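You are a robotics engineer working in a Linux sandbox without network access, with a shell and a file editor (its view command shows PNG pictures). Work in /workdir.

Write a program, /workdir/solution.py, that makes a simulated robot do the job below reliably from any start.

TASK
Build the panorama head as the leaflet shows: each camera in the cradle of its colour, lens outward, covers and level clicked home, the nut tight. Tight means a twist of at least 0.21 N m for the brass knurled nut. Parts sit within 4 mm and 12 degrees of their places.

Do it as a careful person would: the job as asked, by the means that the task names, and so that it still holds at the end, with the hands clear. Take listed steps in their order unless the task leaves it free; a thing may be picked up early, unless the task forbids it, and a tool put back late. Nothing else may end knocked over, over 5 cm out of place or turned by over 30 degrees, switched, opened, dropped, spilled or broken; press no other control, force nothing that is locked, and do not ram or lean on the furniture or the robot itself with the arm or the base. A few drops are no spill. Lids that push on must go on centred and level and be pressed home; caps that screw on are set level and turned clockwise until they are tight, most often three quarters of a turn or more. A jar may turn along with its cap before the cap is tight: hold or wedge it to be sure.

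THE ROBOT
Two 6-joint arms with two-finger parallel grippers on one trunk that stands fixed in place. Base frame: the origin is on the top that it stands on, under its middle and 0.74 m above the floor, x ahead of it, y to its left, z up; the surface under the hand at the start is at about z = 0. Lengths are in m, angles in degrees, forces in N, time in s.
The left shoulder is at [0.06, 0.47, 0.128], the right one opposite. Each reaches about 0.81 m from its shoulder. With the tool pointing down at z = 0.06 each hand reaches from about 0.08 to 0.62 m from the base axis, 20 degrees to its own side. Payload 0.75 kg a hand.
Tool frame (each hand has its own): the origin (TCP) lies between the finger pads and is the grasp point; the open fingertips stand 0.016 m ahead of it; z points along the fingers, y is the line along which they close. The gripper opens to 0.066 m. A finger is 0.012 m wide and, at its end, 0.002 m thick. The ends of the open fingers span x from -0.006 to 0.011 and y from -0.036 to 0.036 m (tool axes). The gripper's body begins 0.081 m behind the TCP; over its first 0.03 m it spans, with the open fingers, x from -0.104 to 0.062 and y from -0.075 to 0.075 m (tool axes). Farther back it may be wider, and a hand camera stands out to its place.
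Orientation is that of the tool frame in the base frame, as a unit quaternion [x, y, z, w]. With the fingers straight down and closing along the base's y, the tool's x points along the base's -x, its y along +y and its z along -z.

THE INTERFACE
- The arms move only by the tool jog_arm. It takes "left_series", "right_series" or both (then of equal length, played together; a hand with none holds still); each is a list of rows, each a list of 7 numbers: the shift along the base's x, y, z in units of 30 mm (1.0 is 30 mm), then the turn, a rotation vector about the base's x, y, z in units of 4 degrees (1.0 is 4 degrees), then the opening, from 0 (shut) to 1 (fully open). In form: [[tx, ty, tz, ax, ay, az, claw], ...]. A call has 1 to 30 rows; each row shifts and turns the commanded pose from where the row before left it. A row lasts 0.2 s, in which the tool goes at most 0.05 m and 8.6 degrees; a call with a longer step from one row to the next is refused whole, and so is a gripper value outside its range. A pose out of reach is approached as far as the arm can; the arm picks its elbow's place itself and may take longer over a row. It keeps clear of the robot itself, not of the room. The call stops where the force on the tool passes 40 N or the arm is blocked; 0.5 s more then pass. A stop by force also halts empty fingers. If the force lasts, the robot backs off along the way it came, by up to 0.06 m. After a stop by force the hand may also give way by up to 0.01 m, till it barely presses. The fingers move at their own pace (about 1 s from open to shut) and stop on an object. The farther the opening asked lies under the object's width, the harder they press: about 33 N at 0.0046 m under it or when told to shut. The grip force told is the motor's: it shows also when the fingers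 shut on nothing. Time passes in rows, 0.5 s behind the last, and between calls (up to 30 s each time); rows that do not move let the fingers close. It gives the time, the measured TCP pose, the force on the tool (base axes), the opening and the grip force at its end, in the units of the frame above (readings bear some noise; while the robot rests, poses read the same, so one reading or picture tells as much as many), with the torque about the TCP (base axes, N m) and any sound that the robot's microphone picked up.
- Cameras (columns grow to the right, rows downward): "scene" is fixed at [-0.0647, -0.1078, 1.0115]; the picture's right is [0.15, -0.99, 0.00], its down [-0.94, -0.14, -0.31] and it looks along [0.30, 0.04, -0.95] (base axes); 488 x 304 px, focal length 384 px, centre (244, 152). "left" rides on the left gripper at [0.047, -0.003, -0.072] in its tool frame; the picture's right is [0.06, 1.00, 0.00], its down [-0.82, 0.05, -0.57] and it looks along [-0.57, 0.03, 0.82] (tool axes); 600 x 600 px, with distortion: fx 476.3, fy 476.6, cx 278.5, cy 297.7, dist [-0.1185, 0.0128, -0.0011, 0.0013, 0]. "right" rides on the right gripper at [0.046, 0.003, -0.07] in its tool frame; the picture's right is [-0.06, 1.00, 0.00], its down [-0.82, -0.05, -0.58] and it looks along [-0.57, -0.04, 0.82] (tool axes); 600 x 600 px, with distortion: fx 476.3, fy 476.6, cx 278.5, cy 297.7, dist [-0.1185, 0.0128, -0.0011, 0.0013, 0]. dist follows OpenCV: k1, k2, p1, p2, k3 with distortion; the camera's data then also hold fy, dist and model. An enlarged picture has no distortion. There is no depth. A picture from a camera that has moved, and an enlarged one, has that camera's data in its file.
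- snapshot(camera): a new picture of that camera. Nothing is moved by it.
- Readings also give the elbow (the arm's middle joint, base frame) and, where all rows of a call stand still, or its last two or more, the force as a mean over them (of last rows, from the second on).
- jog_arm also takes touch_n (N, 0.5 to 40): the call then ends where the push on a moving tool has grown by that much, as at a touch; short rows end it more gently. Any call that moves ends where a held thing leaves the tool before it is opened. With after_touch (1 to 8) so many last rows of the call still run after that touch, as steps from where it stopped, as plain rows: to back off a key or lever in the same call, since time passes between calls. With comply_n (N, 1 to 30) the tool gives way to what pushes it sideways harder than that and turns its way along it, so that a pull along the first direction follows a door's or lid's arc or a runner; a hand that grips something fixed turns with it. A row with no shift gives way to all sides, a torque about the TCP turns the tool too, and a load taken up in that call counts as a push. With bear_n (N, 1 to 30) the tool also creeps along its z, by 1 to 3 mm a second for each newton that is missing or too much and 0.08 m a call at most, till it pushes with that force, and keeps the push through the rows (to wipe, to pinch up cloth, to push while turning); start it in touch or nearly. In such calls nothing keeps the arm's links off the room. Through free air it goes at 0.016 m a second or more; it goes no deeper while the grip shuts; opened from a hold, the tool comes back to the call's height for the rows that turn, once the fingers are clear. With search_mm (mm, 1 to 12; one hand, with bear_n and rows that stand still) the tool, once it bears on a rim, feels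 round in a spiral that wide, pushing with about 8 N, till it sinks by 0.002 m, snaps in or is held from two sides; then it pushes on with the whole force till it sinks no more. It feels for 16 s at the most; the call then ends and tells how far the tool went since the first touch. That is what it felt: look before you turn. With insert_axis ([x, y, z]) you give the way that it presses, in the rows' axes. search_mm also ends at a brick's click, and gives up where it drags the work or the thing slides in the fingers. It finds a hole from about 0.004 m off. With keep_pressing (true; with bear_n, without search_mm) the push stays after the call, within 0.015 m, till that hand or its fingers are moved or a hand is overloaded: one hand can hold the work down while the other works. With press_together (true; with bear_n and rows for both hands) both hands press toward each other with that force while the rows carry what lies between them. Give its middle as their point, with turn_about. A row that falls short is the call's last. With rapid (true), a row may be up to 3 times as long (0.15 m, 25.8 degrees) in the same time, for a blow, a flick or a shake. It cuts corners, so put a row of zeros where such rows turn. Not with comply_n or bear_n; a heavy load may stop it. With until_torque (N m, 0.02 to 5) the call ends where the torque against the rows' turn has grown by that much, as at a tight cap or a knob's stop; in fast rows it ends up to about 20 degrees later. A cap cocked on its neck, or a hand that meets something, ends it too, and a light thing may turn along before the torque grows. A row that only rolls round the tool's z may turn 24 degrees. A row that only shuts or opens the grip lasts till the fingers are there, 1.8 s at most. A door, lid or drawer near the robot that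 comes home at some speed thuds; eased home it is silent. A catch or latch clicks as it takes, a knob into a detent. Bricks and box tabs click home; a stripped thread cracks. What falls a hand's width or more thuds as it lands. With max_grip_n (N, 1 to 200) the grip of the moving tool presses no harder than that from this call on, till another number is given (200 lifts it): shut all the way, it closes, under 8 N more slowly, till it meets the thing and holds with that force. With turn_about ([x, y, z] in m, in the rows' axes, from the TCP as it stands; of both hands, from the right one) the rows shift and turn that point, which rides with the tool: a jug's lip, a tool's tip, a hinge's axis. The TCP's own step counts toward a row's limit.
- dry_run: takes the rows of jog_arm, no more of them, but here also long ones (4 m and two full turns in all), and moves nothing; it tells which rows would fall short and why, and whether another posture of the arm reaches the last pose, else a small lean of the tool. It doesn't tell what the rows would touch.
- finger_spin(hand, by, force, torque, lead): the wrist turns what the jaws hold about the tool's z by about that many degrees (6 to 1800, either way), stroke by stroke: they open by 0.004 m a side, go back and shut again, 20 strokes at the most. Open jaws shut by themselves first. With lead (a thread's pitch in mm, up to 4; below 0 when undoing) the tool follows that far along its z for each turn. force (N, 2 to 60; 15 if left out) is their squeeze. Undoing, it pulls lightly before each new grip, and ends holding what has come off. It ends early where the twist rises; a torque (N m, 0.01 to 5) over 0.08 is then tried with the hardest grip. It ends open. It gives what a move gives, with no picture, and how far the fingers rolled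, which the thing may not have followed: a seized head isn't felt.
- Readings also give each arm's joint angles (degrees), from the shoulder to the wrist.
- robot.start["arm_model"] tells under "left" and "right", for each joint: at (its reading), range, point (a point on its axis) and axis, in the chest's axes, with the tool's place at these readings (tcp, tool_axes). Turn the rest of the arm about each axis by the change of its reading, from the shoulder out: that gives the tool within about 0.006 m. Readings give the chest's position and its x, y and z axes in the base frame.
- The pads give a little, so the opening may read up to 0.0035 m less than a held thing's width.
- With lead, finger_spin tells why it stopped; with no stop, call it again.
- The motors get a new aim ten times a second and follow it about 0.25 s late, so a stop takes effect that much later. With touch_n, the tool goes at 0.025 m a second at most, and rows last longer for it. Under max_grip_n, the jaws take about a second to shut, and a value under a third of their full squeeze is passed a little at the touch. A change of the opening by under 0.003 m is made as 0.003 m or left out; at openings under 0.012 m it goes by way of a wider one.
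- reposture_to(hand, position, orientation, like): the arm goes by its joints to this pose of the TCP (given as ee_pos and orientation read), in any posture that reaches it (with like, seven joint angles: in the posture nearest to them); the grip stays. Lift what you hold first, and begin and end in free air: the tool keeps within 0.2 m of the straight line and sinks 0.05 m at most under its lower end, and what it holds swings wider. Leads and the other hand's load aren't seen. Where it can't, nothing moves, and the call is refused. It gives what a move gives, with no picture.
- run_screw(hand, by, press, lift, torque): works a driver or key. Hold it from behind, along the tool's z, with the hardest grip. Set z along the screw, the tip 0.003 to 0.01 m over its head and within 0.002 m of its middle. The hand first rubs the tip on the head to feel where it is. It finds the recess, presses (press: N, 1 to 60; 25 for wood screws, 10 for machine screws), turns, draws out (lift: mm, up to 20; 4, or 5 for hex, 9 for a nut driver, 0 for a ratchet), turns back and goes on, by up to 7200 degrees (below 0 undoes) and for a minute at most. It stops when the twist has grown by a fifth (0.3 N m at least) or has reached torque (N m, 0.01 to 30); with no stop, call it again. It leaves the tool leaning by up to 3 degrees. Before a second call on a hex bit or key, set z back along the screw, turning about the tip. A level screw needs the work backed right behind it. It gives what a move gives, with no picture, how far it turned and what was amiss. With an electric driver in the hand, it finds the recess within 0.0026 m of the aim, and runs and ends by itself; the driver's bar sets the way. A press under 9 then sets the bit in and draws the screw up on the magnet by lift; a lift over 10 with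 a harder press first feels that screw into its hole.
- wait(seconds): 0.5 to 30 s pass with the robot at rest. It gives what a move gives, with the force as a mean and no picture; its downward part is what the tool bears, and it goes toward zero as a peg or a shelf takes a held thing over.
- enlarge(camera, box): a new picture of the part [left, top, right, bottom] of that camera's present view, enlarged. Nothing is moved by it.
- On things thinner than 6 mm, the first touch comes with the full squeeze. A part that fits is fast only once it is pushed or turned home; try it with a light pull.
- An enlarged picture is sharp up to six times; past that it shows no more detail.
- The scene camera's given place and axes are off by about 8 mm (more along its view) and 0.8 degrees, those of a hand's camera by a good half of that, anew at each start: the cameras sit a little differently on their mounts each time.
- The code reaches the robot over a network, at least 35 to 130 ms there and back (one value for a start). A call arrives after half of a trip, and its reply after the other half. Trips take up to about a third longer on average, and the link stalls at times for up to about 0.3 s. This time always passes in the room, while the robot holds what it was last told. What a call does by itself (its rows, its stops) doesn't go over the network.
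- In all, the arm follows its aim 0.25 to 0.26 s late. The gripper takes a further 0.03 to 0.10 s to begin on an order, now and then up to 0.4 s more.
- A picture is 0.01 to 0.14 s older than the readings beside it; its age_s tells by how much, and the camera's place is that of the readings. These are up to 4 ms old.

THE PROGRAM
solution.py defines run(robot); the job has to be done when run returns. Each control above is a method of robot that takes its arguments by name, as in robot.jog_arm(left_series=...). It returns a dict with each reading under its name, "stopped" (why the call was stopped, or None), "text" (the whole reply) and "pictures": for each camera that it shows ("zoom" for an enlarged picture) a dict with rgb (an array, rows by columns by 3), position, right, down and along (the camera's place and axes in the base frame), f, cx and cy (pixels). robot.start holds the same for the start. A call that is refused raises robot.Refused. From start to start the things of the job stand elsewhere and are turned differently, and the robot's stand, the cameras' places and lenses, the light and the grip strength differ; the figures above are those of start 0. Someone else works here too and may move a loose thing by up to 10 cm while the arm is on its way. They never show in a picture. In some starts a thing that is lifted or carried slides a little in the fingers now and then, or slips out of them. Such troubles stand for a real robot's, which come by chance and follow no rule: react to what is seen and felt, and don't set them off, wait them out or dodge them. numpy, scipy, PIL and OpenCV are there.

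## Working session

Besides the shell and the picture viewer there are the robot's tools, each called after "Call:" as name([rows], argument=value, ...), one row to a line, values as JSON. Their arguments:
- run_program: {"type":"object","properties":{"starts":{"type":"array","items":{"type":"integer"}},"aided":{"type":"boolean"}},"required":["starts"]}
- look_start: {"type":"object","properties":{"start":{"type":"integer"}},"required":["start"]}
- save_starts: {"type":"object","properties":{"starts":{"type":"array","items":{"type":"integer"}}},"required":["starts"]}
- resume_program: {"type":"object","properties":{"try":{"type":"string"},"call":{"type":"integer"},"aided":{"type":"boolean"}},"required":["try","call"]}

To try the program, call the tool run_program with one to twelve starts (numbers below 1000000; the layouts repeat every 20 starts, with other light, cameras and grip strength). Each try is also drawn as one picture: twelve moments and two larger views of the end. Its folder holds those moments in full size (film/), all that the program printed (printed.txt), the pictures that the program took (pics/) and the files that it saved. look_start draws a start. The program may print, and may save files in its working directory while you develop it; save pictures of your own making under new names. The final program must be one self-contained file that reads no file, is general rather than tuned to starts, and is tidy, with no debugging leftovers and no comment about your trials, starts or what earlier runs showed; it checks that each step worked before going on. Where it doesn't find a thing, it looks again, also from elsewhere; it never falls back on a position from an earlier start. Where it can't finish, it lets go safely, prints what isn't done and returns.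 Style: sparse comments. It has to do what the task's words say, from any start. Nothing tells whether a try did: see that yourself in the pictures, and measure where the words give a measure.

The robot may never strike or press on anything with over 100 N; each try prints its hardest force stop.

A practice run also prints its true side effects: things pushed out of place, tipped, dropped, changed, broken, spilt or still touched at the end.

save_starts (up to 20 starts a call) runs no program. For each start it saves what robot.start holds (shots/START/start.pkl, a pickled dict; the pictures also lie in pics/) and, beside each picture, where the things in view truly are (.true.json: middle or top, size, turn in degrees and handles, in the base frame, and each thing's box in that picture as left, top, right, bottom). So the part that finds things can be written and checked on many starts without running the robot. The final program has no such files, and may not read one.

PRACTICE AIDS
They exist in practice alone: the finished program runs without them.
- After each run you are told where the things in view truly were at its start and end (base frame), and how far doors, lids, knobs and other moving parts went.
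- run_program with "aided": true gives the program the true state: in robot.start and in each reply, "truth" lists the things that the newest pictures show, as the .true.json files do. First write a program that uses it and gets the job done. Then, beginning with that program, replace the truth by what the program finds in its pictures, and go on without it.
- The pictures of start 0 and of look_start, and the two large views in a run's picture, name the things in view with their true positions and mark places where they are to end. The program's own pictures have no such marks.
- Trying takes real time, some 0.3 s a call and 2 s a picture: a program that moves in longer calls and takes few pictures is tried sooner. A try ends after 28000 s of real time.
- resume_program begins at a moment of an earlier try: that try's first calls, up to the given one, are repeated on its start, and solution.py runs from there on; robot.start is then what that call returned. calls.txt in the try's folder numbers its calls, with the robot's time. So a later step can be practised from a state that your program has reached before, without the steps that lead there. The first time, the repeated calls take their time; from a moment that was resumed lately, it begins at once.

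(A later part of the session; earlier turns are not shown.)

View /workdir/pics/a.png

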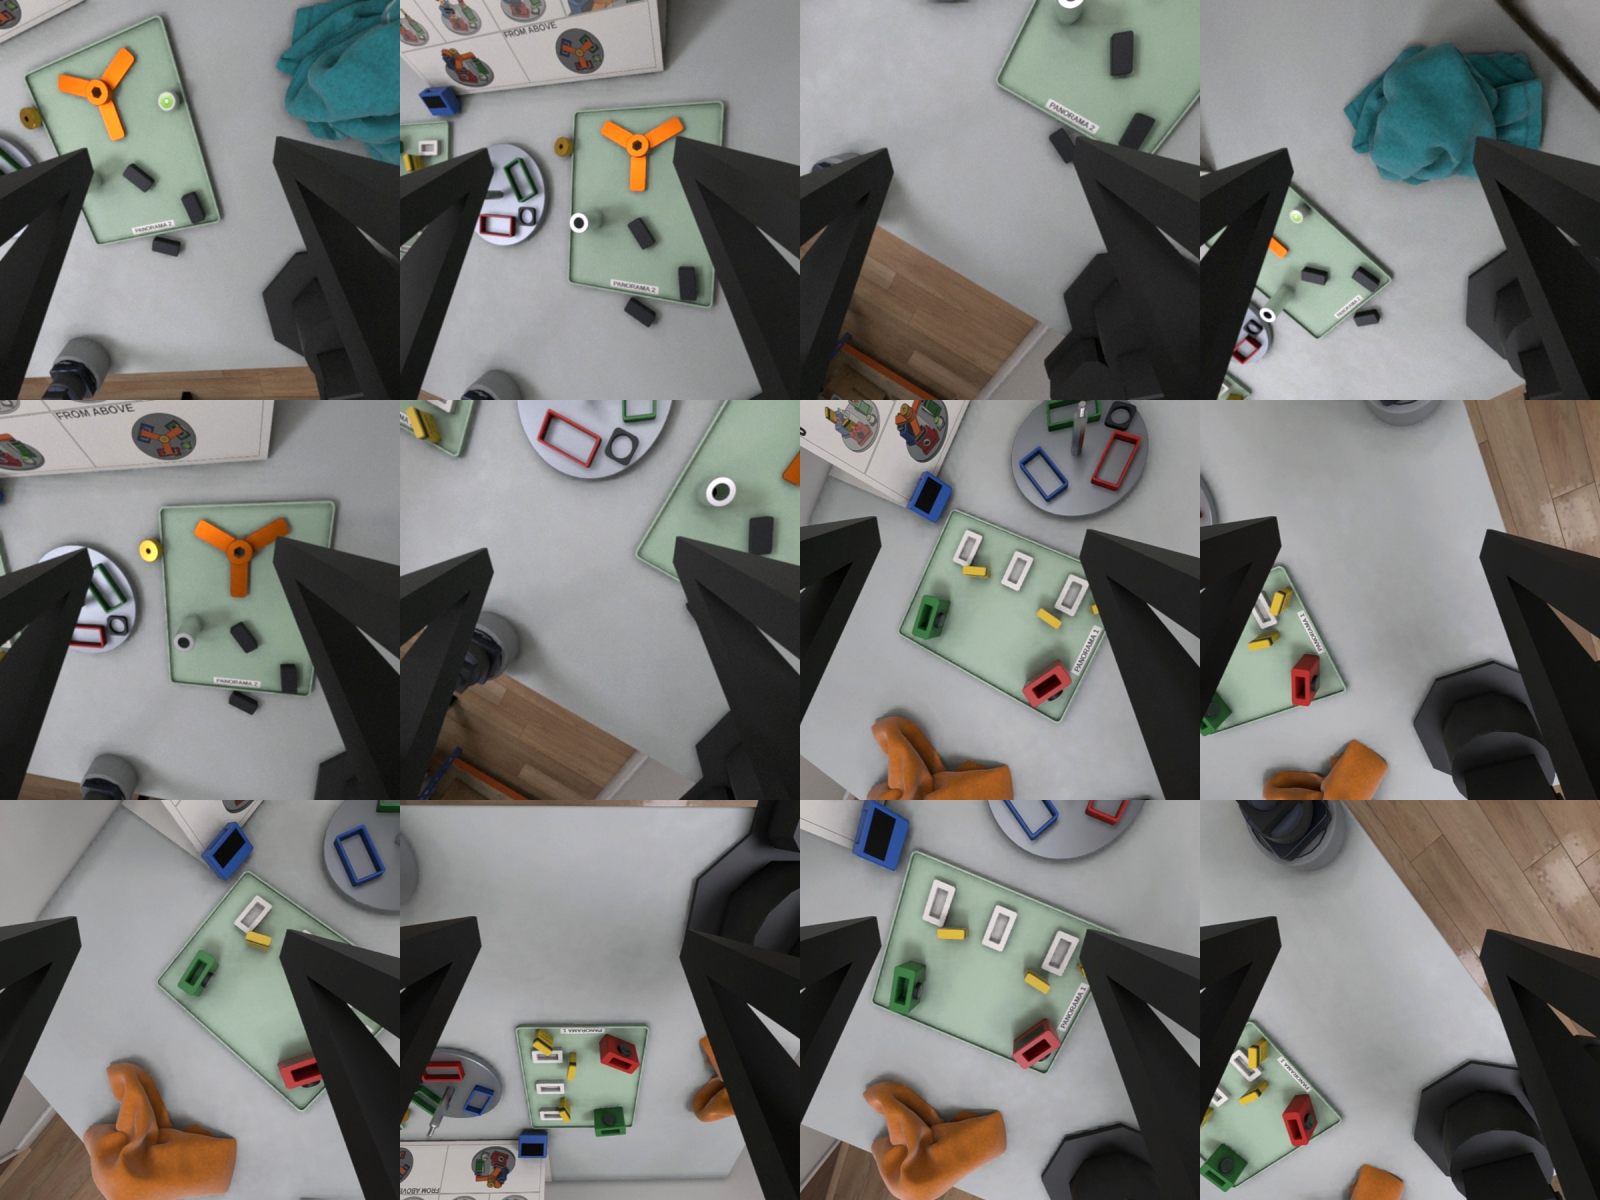

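```bash
cd /workdir && ls -la . dev
```

```text
.:
total 148
drwxr-xr-x  7 agent agent  4096 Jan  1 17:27 .
drwxr-xr-x 22 root  root   4096 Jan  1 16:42 ..
-rw-r--r--  1 agent agent 31230 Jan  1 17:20 all_truth.txt
drwxr-xr-x  2 agent agent  4096 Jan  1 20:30 dev
drwxr-xr-x  2 agent agent  4096 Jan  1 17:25 pics
drwxr-xr-x 37 agent agent  4096 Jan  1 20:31 runs
drwxr-xr-x 22 agent agent  4096 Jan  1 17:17 shots
-rw-r--r--  1 agent agent 79531 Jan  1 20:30 solution.py
drwxr-xr-x  3 agent agent  4096 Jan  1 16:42 start0

dev:
total 110624
drwxr-xr-x 2 agent agent      4096 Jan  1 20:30 .
drwxr-xr-x 7 agent agent      4096 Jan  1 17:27 ..
-rw-r--r-- 1 agent agent       125 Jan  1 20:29 _a.py
-rw-r--r-- 1 agent agent      4045 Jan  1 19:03 a_geom.py
-rw-r--r-- 1 agent agent       845 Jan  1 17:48 an1.py
-rw-r--r-- 1 agent agent       512 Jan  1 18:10 an2.py
-rw-r--r-- 1 agent agent      3275 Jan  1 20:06 b_mesh.py
-rw-r--r-- 1 agent agent       242 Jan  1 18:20 build.sh
-rw-r--r-- 1 agent agent      1230 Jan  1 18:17 c1.py
-rw-r--r-- 1 agent agent      4122 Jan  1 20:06 c_shapes.py
-rw-r--r-- 1 agent agent     10906 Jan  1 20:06 d_fit.py
-rw-r--r-- 1 agent agent       618 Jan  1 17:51 dbg.py
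-rw-r--r-- 1 agent agent       526 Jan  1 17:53 e1.py
-rw-r--r-- 1 agent agent      2065 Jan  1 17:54 e2.py
-rw-r--r-- 1 agent agent     14564 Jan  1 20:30 e_arm.py
-rw-r--r-- 1 agent agent     10731 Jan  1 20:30 f_scene.py
-rw-r--r-- 1 agent agent      2260 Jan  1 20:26 g_find.py
-rw-r--r-- 1 agent agent      2865 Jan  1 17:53 h1.py
-rw-r--r-- 1 agent agent       595 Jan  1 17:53 h2.py
-rw-r--r-- 1 agent agent       856 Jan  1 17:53 h3.py
-rw-r--r-- 1 agent agent      7743 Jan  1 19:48 h_plan.py
-rw-r--r-- 1 agent agent      8838 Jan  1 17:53 headP.pkl
-rw-r--r-- 1 agent agent    185947 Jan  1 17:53 headP2.pkl
-rw-r--r-- 1 agent agent 112784417 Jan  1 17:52 headfits.pkl
-rw-r--r-- 1 agent agent     16500 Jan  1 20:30 i_job.py
-rw-r--r-- 1 agent agent      1359 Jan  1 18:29 k1.py
-rw-r--r-- 1 agent agent       325 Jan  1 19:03 k2.py
-rw-r--r-- 1 agent agent      1237 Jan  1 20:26 k3.py
-rw-r--r-- 1 agent agent       810 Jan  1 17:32 kin0.py
-rw-r--r-- 1 agent agent        40 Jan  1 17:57 last.sh
-rw-r--r-- 1 agent agent       508 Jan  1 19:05 lib.py
-rw-r--r-- 1 agent agent       500 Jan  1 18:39 m1.py
-rw-r--r-- 1 agent agent       741 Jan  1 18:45 m2.py
-rw-r--r-- 1 agent agent       866 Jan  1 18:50 m3.py
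-rw-r--r-- 1 agent agent       670 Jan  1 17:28 mont.py
-rw-r--r-- 1 agent agent      1260 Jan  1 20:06 off.py
-rw-r--r-- 1 agent agent      4688 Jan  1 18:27 p1.py
-rw-r--r-- 1 agent agent      1148 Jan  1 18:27 p2.py
-rw-r--r-- 1 agent agent       676 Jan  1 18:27 p3.py
-rw-r--r-- 1 agent agent      1150 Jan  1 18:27 p4.py
-rw-r--r-- 1 agent agent      1602 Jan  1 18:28 p5.py
-rw-r--r-- 1 agent agent      2057 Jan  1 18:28 p6.py
-rw-r--r-- 1 agent agent       421 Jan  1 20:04 see.py
-rw-r--r-- 1 agent agent      2138 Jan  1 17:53 shapefit.py
-rw-r--r-- 1 agent agent       695 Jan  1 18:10 t1.py
-rw-r--r-- 1 agent agent       869 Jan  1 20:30 t10.py
-rw-r--r-- 1 agent agent      1601 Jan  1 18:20 t2.py
-rw-r--r-- 1 agent agent      2110 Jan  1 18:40 t3.py
-rw-r--r-- 1 agent agent       761 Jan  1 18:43 t4.py
-rw-r--r-- 1 agent agent      1254 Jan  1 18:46 t5.py
-rw-r--r-- 1 agent agent       697 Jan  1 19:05 t6.py
-rw-r--r-- 1 agent agent      1497 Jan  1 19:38 t7.py
-rw-r--r-- 1 agent agent      1512 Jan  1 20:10 t8.py
-rw-r--r-- 1 agent agent      1385 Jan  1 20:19 t9.py
-rw-r--r-- 1 agent agent       257 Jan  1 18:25 v1.py
-rw-r--r-- 1 agent agent       328 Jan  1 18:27 v2.py
-rw-r--r-- 1 agent agent      4516 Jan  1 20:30 x_common.py
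-rw-r--r-- 1 agent agent      1843 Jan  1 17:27 xlib.py
-rw-r--r-- 1 agent agent      2273 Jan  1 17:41 xlib2.py
```

```bash
cd /workdir/dev && cat a_geom.py b_mesh.py c_shapes.py
```

```text
"""Builds the panorama head with two arms, guided by the hand cameras."""
import itertools
import math
from dataclasses import dataclass

import cv2
import numpy as np

MM = 1e-3
DEG = math.pi / 180
EX, EY, EZ = np.eye(3)


# ---------------------------------------------------------------- geometry

def unit(v):
    v = np.asarray(v, float)
    return v / (np.linalg.norm(v, axis=-1, keepdims=True) + 1e-15)


def norm(v):
    return float(np.linalg.norm(v))


def rot(v):
    return cv2.Rodrigues(np.asarray(v, float))[0]


def rotvec(R):
    w = np.array([R[2, 1] - R[1, 2], R[0, 2] - R[2, 0], R[1, 0] - R[0, 1]]) / 2
    s, c = norm(w), (np.trace(R[:3, :3]) - 1) / 2
    if s < 1e-6:
        return w if c > 0 else cv2.Rodrigues(np.array(R[:3, :3]))[0].ravel()
    return w * math.atan2(s, c) / s


def rx(a):
    c, s = math.cos(a), math.sin(a)
    return np.array([[1, 0, 0], [0, c, -s], [0, s, c]])


def ry(a):
    c, s = math.cos(a), math.sin(a)
    return np.array([[c, 0, s], [0, 1, 0], [-s, 0, c]])


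def rz(a):
    c, s = math.cos(a), math.sin(a)
    return np.array([[c, -s, 0], [s, c, 0], [0, 0, 1]])


def pose(p=(0, 0, 0), R=None):
    T = np.eye(4)
    T[:3, 3] = p
    if R is not None:
        T[:3, :3] = R
    return T


def inv(T):
    return pose(-T[:3, :3].T @ T[:3, 3], T[:3, :3].T)


def apply(T, points):
    return np.asarray(points) @ T[:3, :3].T + T[:3, 3]


def shifted(T, d):
    return pose(T[:3, 3] + d, T[:3, :3])


def nudged(T, step):
    """T shifted by step[:3] and turned about its own origin by step[3:], in base axes."""
    return pose(T[:3, 3] + step[:3], rot(step[3:]) @ T[:3, :3])


def gap(A, B):
    """The step that nudges A to B."""
    return np.r_[B[:3, 3] - A[:3, 3], rotvec(B[:3, :3] @ A[:3, :3].T)]


def tilt_of(T):
    return math.acos(min(1.0, max(-1.0, T[2, 2])))


def wrap(a):
    return (a + math.pi) % (2 * math.pi) - math.pi


def from_quat(q):
    x, y, z, w = unit(q)
    return rot(unit([x, y, z]) * 2 * math.atan2(norm([x, y, z]), w))


def to_quat(R):
    v = rotvec(R)
    return [*map(float, unit(v) * math.sin(norm(v) / 2)), math.cos(norm(v) / 2)]


def pointing(heading, lean=0.0):
    """Tool axes for fingers that point down and lean toward heading; the camera is behind."""
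    return rz(heading) @ ry(math.pi - lean)


# -------------------------------------------------------------- kinematics

UPPER_ARM = np.array([0.0596, 0.0, 0.3])
FOREARM = 0.3
HAND = 0.1998
JOINT_LOW = np.array([-150, -80, 27, -120, 18, -163]) * DEG
JOINT_HIGH = np.array([150, 64, 160, 120, 116, 163]) * DEG


def forward(shoulder, q):
    """Tool pose, joint points and joint axes."""
    R0 = rz(q[0])
    R1 = R0 @ ry(q[1])
    R2 = R1 @ ry(q[2])
    R3 = R2 @ rz(q[3])
    R4 = R3 @ ry(q[4])
    elbow = shoulder + R1 @ UPPER_ARM
    wrist = elbow + R2[:, 2] * FOREARM
    points = np.array([shoulder, shoulder, elbow, wrist, wrist, wrist])
    axes = np.array([EZ, R0[:, 1], R0[:, 1], R2[:, 2], R3[:, 1], R4[:, 2]])
    return pose(wrist + R4[:, 2] * HAND, R4 @ rz(q[5])), points, axes


def inverse(shoulder, T):
    """Joint angles, elbow up and wrist bent down, for one pose or a stack; nan when too far."""
    w = T[..., :3, 3] - T[..., :3, 2] * HAND - shoulder
    upper, bend = norm(UPPER_ARM), math.atan2(UPPER_ARM[0], UPPER_ARM[2])
    c = ((w * w).sum(-1) - upper ** 2 - FOREARM ** 2) / (2 * upper * FOREARM)
    knee = np.arccos(np.where(np.abs(c) <= 1, c, np.nan))
    q0 = np.arctan2(w[..., 1], w[..., 0])
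    q1 = (np.arctan2(np.hypot(w[..., 0], w[..., 1]), w[..., 2]) - bend
          - np.arctan2(FOREARM * np.sin(knee), upper + FOREARM * c))
    q2 = knee + bend
    s0, c0, s1, c1 = np.sin(q0), np.cos(q0), np.sin(q1 + q2), np.cos(q1 + q2)
    forearm = np.array([[c0 * c1, s0 * c1, -s1], [-s0, c0, 0 * c0], [c0 * s1, s0 * s1, c1]])
    M = np.einsum("ij...,...jk->ik...", forearm, T[..., :3, :3])
    return np.stack([q0, q1, q2, np.arctan2(M[1, 2], M[0, 2]), np.arctan2(np.hypot(M[0, 2], M[1, 2]), M[2, 2]),
                     np.arctan2(M[2, 1], -M[2, 0])], -1)


# ------------------------------------------------------------------ meshes

PAINTS = ("red", "green", "blue", "yellow", "orange", "brass", "knurl", "lime", "black", "white", "steel",
          "bore", "finger", "tray", "ground")
PAINT = {name: i for i, name in enumerate(PAINTS)}


def oblong(length, width, radius, z, steps=3):
    """A ring of points: a rectangle with rounded corners, in mm."""
    a = (np.arange(4)[:, None] + np.linspace(0, 1, steps + 1)) * math.pi / 2
    x = np.array([1, -1, -1, 1])[:, None] * (length / 2 - radius) + radius * np.cos(a)
    y = np.array([1, 1, -1, -1])[:, None] * (width / 2 - radius) + radius * np.sin(a)
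    return np.c_[x.ravel(), y.ravel(), np.full(x.size, z)]


def circle(diameter, z, count=32, phase=0.0):
    a = phase + np.arange(count) * 2 * math.pi / count
    radius = diameter / 2 * (1 + (1 - math.cos(math.pi / count)) * 2 / 3 * (count > 8))
    return np.c_[radius * np.cos(a), radius * np.sin(a), np.full(count, z)]


def hexagon(across_flats, z):
    return circle(across_flats / math.cos(30 * DEG), z, 6)


def loft(rings, paint, at=None, hollow=False):
    """Skins rings that run up the outside and on over the top; paint may be one per band."""
    rings = np.array(rings, float) * MM
    count, n = rings.shape[:2]
    paints = [paint] * count if isinstance(paint, str) else list(paint)
    verts, tris, labels = list(rings.reshape(-1, 3)), [], []
    for i in range(count if hollow else count - 1):
        for j in range(n):
            a, b = i * n + j, i * n + (j + 1) % n
            c, d = (i + 1) % count * n + (j + 1) % n, (i + 1) % count * n + j
            tris += [(a, b, c), (a, c, d)]
            labels += [PAINT[paints[i]]] * 2
    if not hollow:
        verts += [rings[0].mean(0), rings[-1].mean(0)]
        for j in range(n):
            top = (count - 1) * n
            tris += [(count * n, (j + 1) % n, j), (count * n + 1, top + j, top + (j + 1) % n)]
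            labels += [PAINT[paints[0]], PAINT[paints[-1]]]
    verts = np.array(verts)
    return verts if at is None else apply(at, verts), np.array(tris), np.array(labels)


class Mesh:
    """Closed solids with the edges that can show in a picture."""

    def __init__(self, *solids):
        starts = np.cumsum([0] + [len(s[0]) for s in solids])
        self.verts = np.vstack([s[0] for s in solids])
        self.tris = np.vstack([s[1] + k for s, k in zip(solids, starts)])
        self.labels = np.concatenate([s[2] for s in solids])
        a, b, c = (self.verts[self.tris[:, k]] for k in range(3))
        self.normals = unit(np.cross(b - a, c - a))
        self.levels = (self.normals * a).sum(1)
        owner = {(t[k], t[(k + 1) % 3]): i for i, t in enumerate(self.tris.tolist()) for k in range(3)}
        edges = np.array([(u, v, i, owner[v, u]) for (u, v), i in owner.items() if u < v])
        bend = (self.normals[edges[:, 2]] * self.normals[edges[:, 3]]).sum(1)
        painted = self.labels[edges[:, 2]] != self.labels[edges[:, 3]]
        keep = (bend < 0.9999) | painted
        self.edges, self.painted, self.sharp = edges[keep], painted[keep], bend[keep] < 0.5
        self.centre = (self.verts.min(0) + self.verts.max(0)) / 2
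        self.radius = float(np.linalg.norm(self.verts - self.centre, axis=1).max())


# ------------------------------------------------------------------ shapes

DECK = 14 * MM
POST_TOP = 104.5 * MM
TRAY_FLOOR = 4 * MM
COLOURS = ("blue", "green", "red")
CRADLES = {colour: pose(R=rz((240 - k * 120) * DEG)) @ pose([0, -52 * MM, DECK]) for k, colour in enumerate(COLOURS)}
SOCKET = pose(rz(-30 * DEG) @ [66 * MM, 0, DECK])
HOLDERS = [pose([58 * MM, y * MM, TRAY_FLOOR]) for y in (-76, 4, 84)]


def block(length, width, radius, *levels):
    """Rings of a rounded block; each level is a height and how far the outline is drawn in there."""
    return [oblong(length - 2 * inset, width - 2 * inset, max(radius - inset, 0.3), z) for z, inset in levels]


def turned(*levels, count=32):
    return [circle(diameter, z, count) for z, diameter in levels]


def head_mesh():
    solids = [loft(turned((2.3, 174), (14, 174), count=72), "steel"),
              loft([hexagon(13, 14), hexagon(13, 85.8), hexagon(8, 89)], "steel", pose(R=rz(30 * DEG))),
              loft(turned((89, 7.8), (103, 7.8), (104.5, 5), count=16), "steel")]
    for colour, at in CRADLES.items():
        rings = block(67, 35, 3.2, (0, 0), (12.3, 0), (12.9, 0.6)) + block(59.6, 27.6, 1.4, (12.9, -1.45), (11.45, 0), (0, 0))
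        solids.append(loft(rings, colour, at, hollow=True))
    bore = [circle(d, z, 24, 7.5 * DEG) for d, z in ((25.2, 7), (23.2, 6), (23.2, 0))]
    solids.append(loft([oblong(31, 31, 6, 0, 5), oblong(31, 31, 6, 6.4, 5), oblong(29.8, 29.8, 5.4, 7, 5)] + bore,
                       "black", SOCKET, hollow=True))
    return Mesh(*solids)


def camera_mesh(colour):
    rings = (block(58, 26, 4, (0, 1.4), (1.4, 0), (43.3, 0), (44, 0.7))
             + block(33.4, 12.4, 1.2, (44, -1.2), (42.8, 0), (19, 0)))
    return Mesh(loft(rings, [colour] * 5 + ["bore"] * 2),
                loft(turned((0, 22.9), (5, 22.9), (6, 20.8), count=24), "black", pose([0, -0.013, 0.029], rx(90 * DEG))),
                loft([oblong(46, 28, 0.1, z, 1) for z in (0, 0.15)], "black", pose([0, 0.013, 0.026], rx(-90 * DEG))))


def clamp_mesh():
    a = np.arange(24) * 15 * DEG
    radius = 6.8 / np.cos((a - 30 * DEG) % (60 * DEG) - 30 * DEG)
    bore = [np.c_[radius * np.cos(a), radius * np.sin(a), np.full(24, z)] for z in (18, 0)]
    hub = loft(turned((0, 30), (18, 30), count=24) + bore, ["orange", "orange", "bore", "orange"], hollow=True)
    arm = block(54, 21.9, 4.8, (0, 0), (5.4, 0), (5.9, 0.5))
    return Mesh(hub, *[loft(arm, "orange", pose(R=rz((30 + k * 120) * DEG)) @ pose([36 * MM, 0, 0])) for k in range(3)])


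def tray_mesh(holders):
    frame = block(48.6, 27.8, 2.5, (0, 0), (10, 0)) + block(36, 14.2, 1.5, (10, 0), (0.2, 0))
    return Mesh(loft(block(207, 267, 9, (0, 0), (9, 0), (9, 3.5), (4, 3.5)), "tray"),
                *[loft(frame, "white", at) for at in holders])


def finger_mesh():
    """The finger on the tool's +y side, with the grip shut."""
    def ring(z, left, right, inner, outer):
        return [(right, inner, z), (right, outer, z), (left, outer, z), (left, inner, z)]
    return [ring(-66, -27, 25, 6, 27), ring(-44.4, -23.5, 21.5, 5.5, 27), ring(15.8, -1.6, 8.8, 0, 1.8)]


HEAD = head_mesh()
CELL = Mesh(loft(block(32, 11, 2, (0, 0.8), (0.8, 0), (24, 0), (31, 0), (33.5, 0), (34, 0.5)),
                 ["yellow", "yellow", "black", "yellow", "yellow", "yellow"]))
COVER = Mesh(loft(block(42, 21, 3, (0, 0), (11.8, 0), (13, 1.2)), "black"))
TUBE = Mesh(loft(turned((0, 26), (1, 27.9), (57, 27.9), (58, 26), (58, 16.2), (0, 16.2)),
                 ["steel"] * 4 + ["bore", "steel"], hollow=True))
LEVEL = Mesh(loft(turned((0, 19), (1.5, 22), (20.9, 22), (22, 19.8), (22, 16.8)), ["white"] * 4 + ["lime"]))
NUT = Mesh(loft(turned((0, 20), (4, 20), (4, 28), (5, 30), (14.8, 30), (16, 27.6), (16, 8.6), (0, 8.6)),
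                ["knurl"] * 5 + ["brass", "bore", "brass"], hollow=True))
CLAMP = clamp_mesh()
CAMERAS = {colour: camera_mesh(colour) for colour in COLOURS}
TRAYS = {"camera tray": tray_mesh(HOLDERS), "parts tray": tray_mesh([])}
FINGERS = {1: Mesh(loft(finger_mesh(), "finger")),
           -1: Mesh(loft(np.array(finger_mesh())[:, ::-1] * [1, -1, 1], "finger"))}
```

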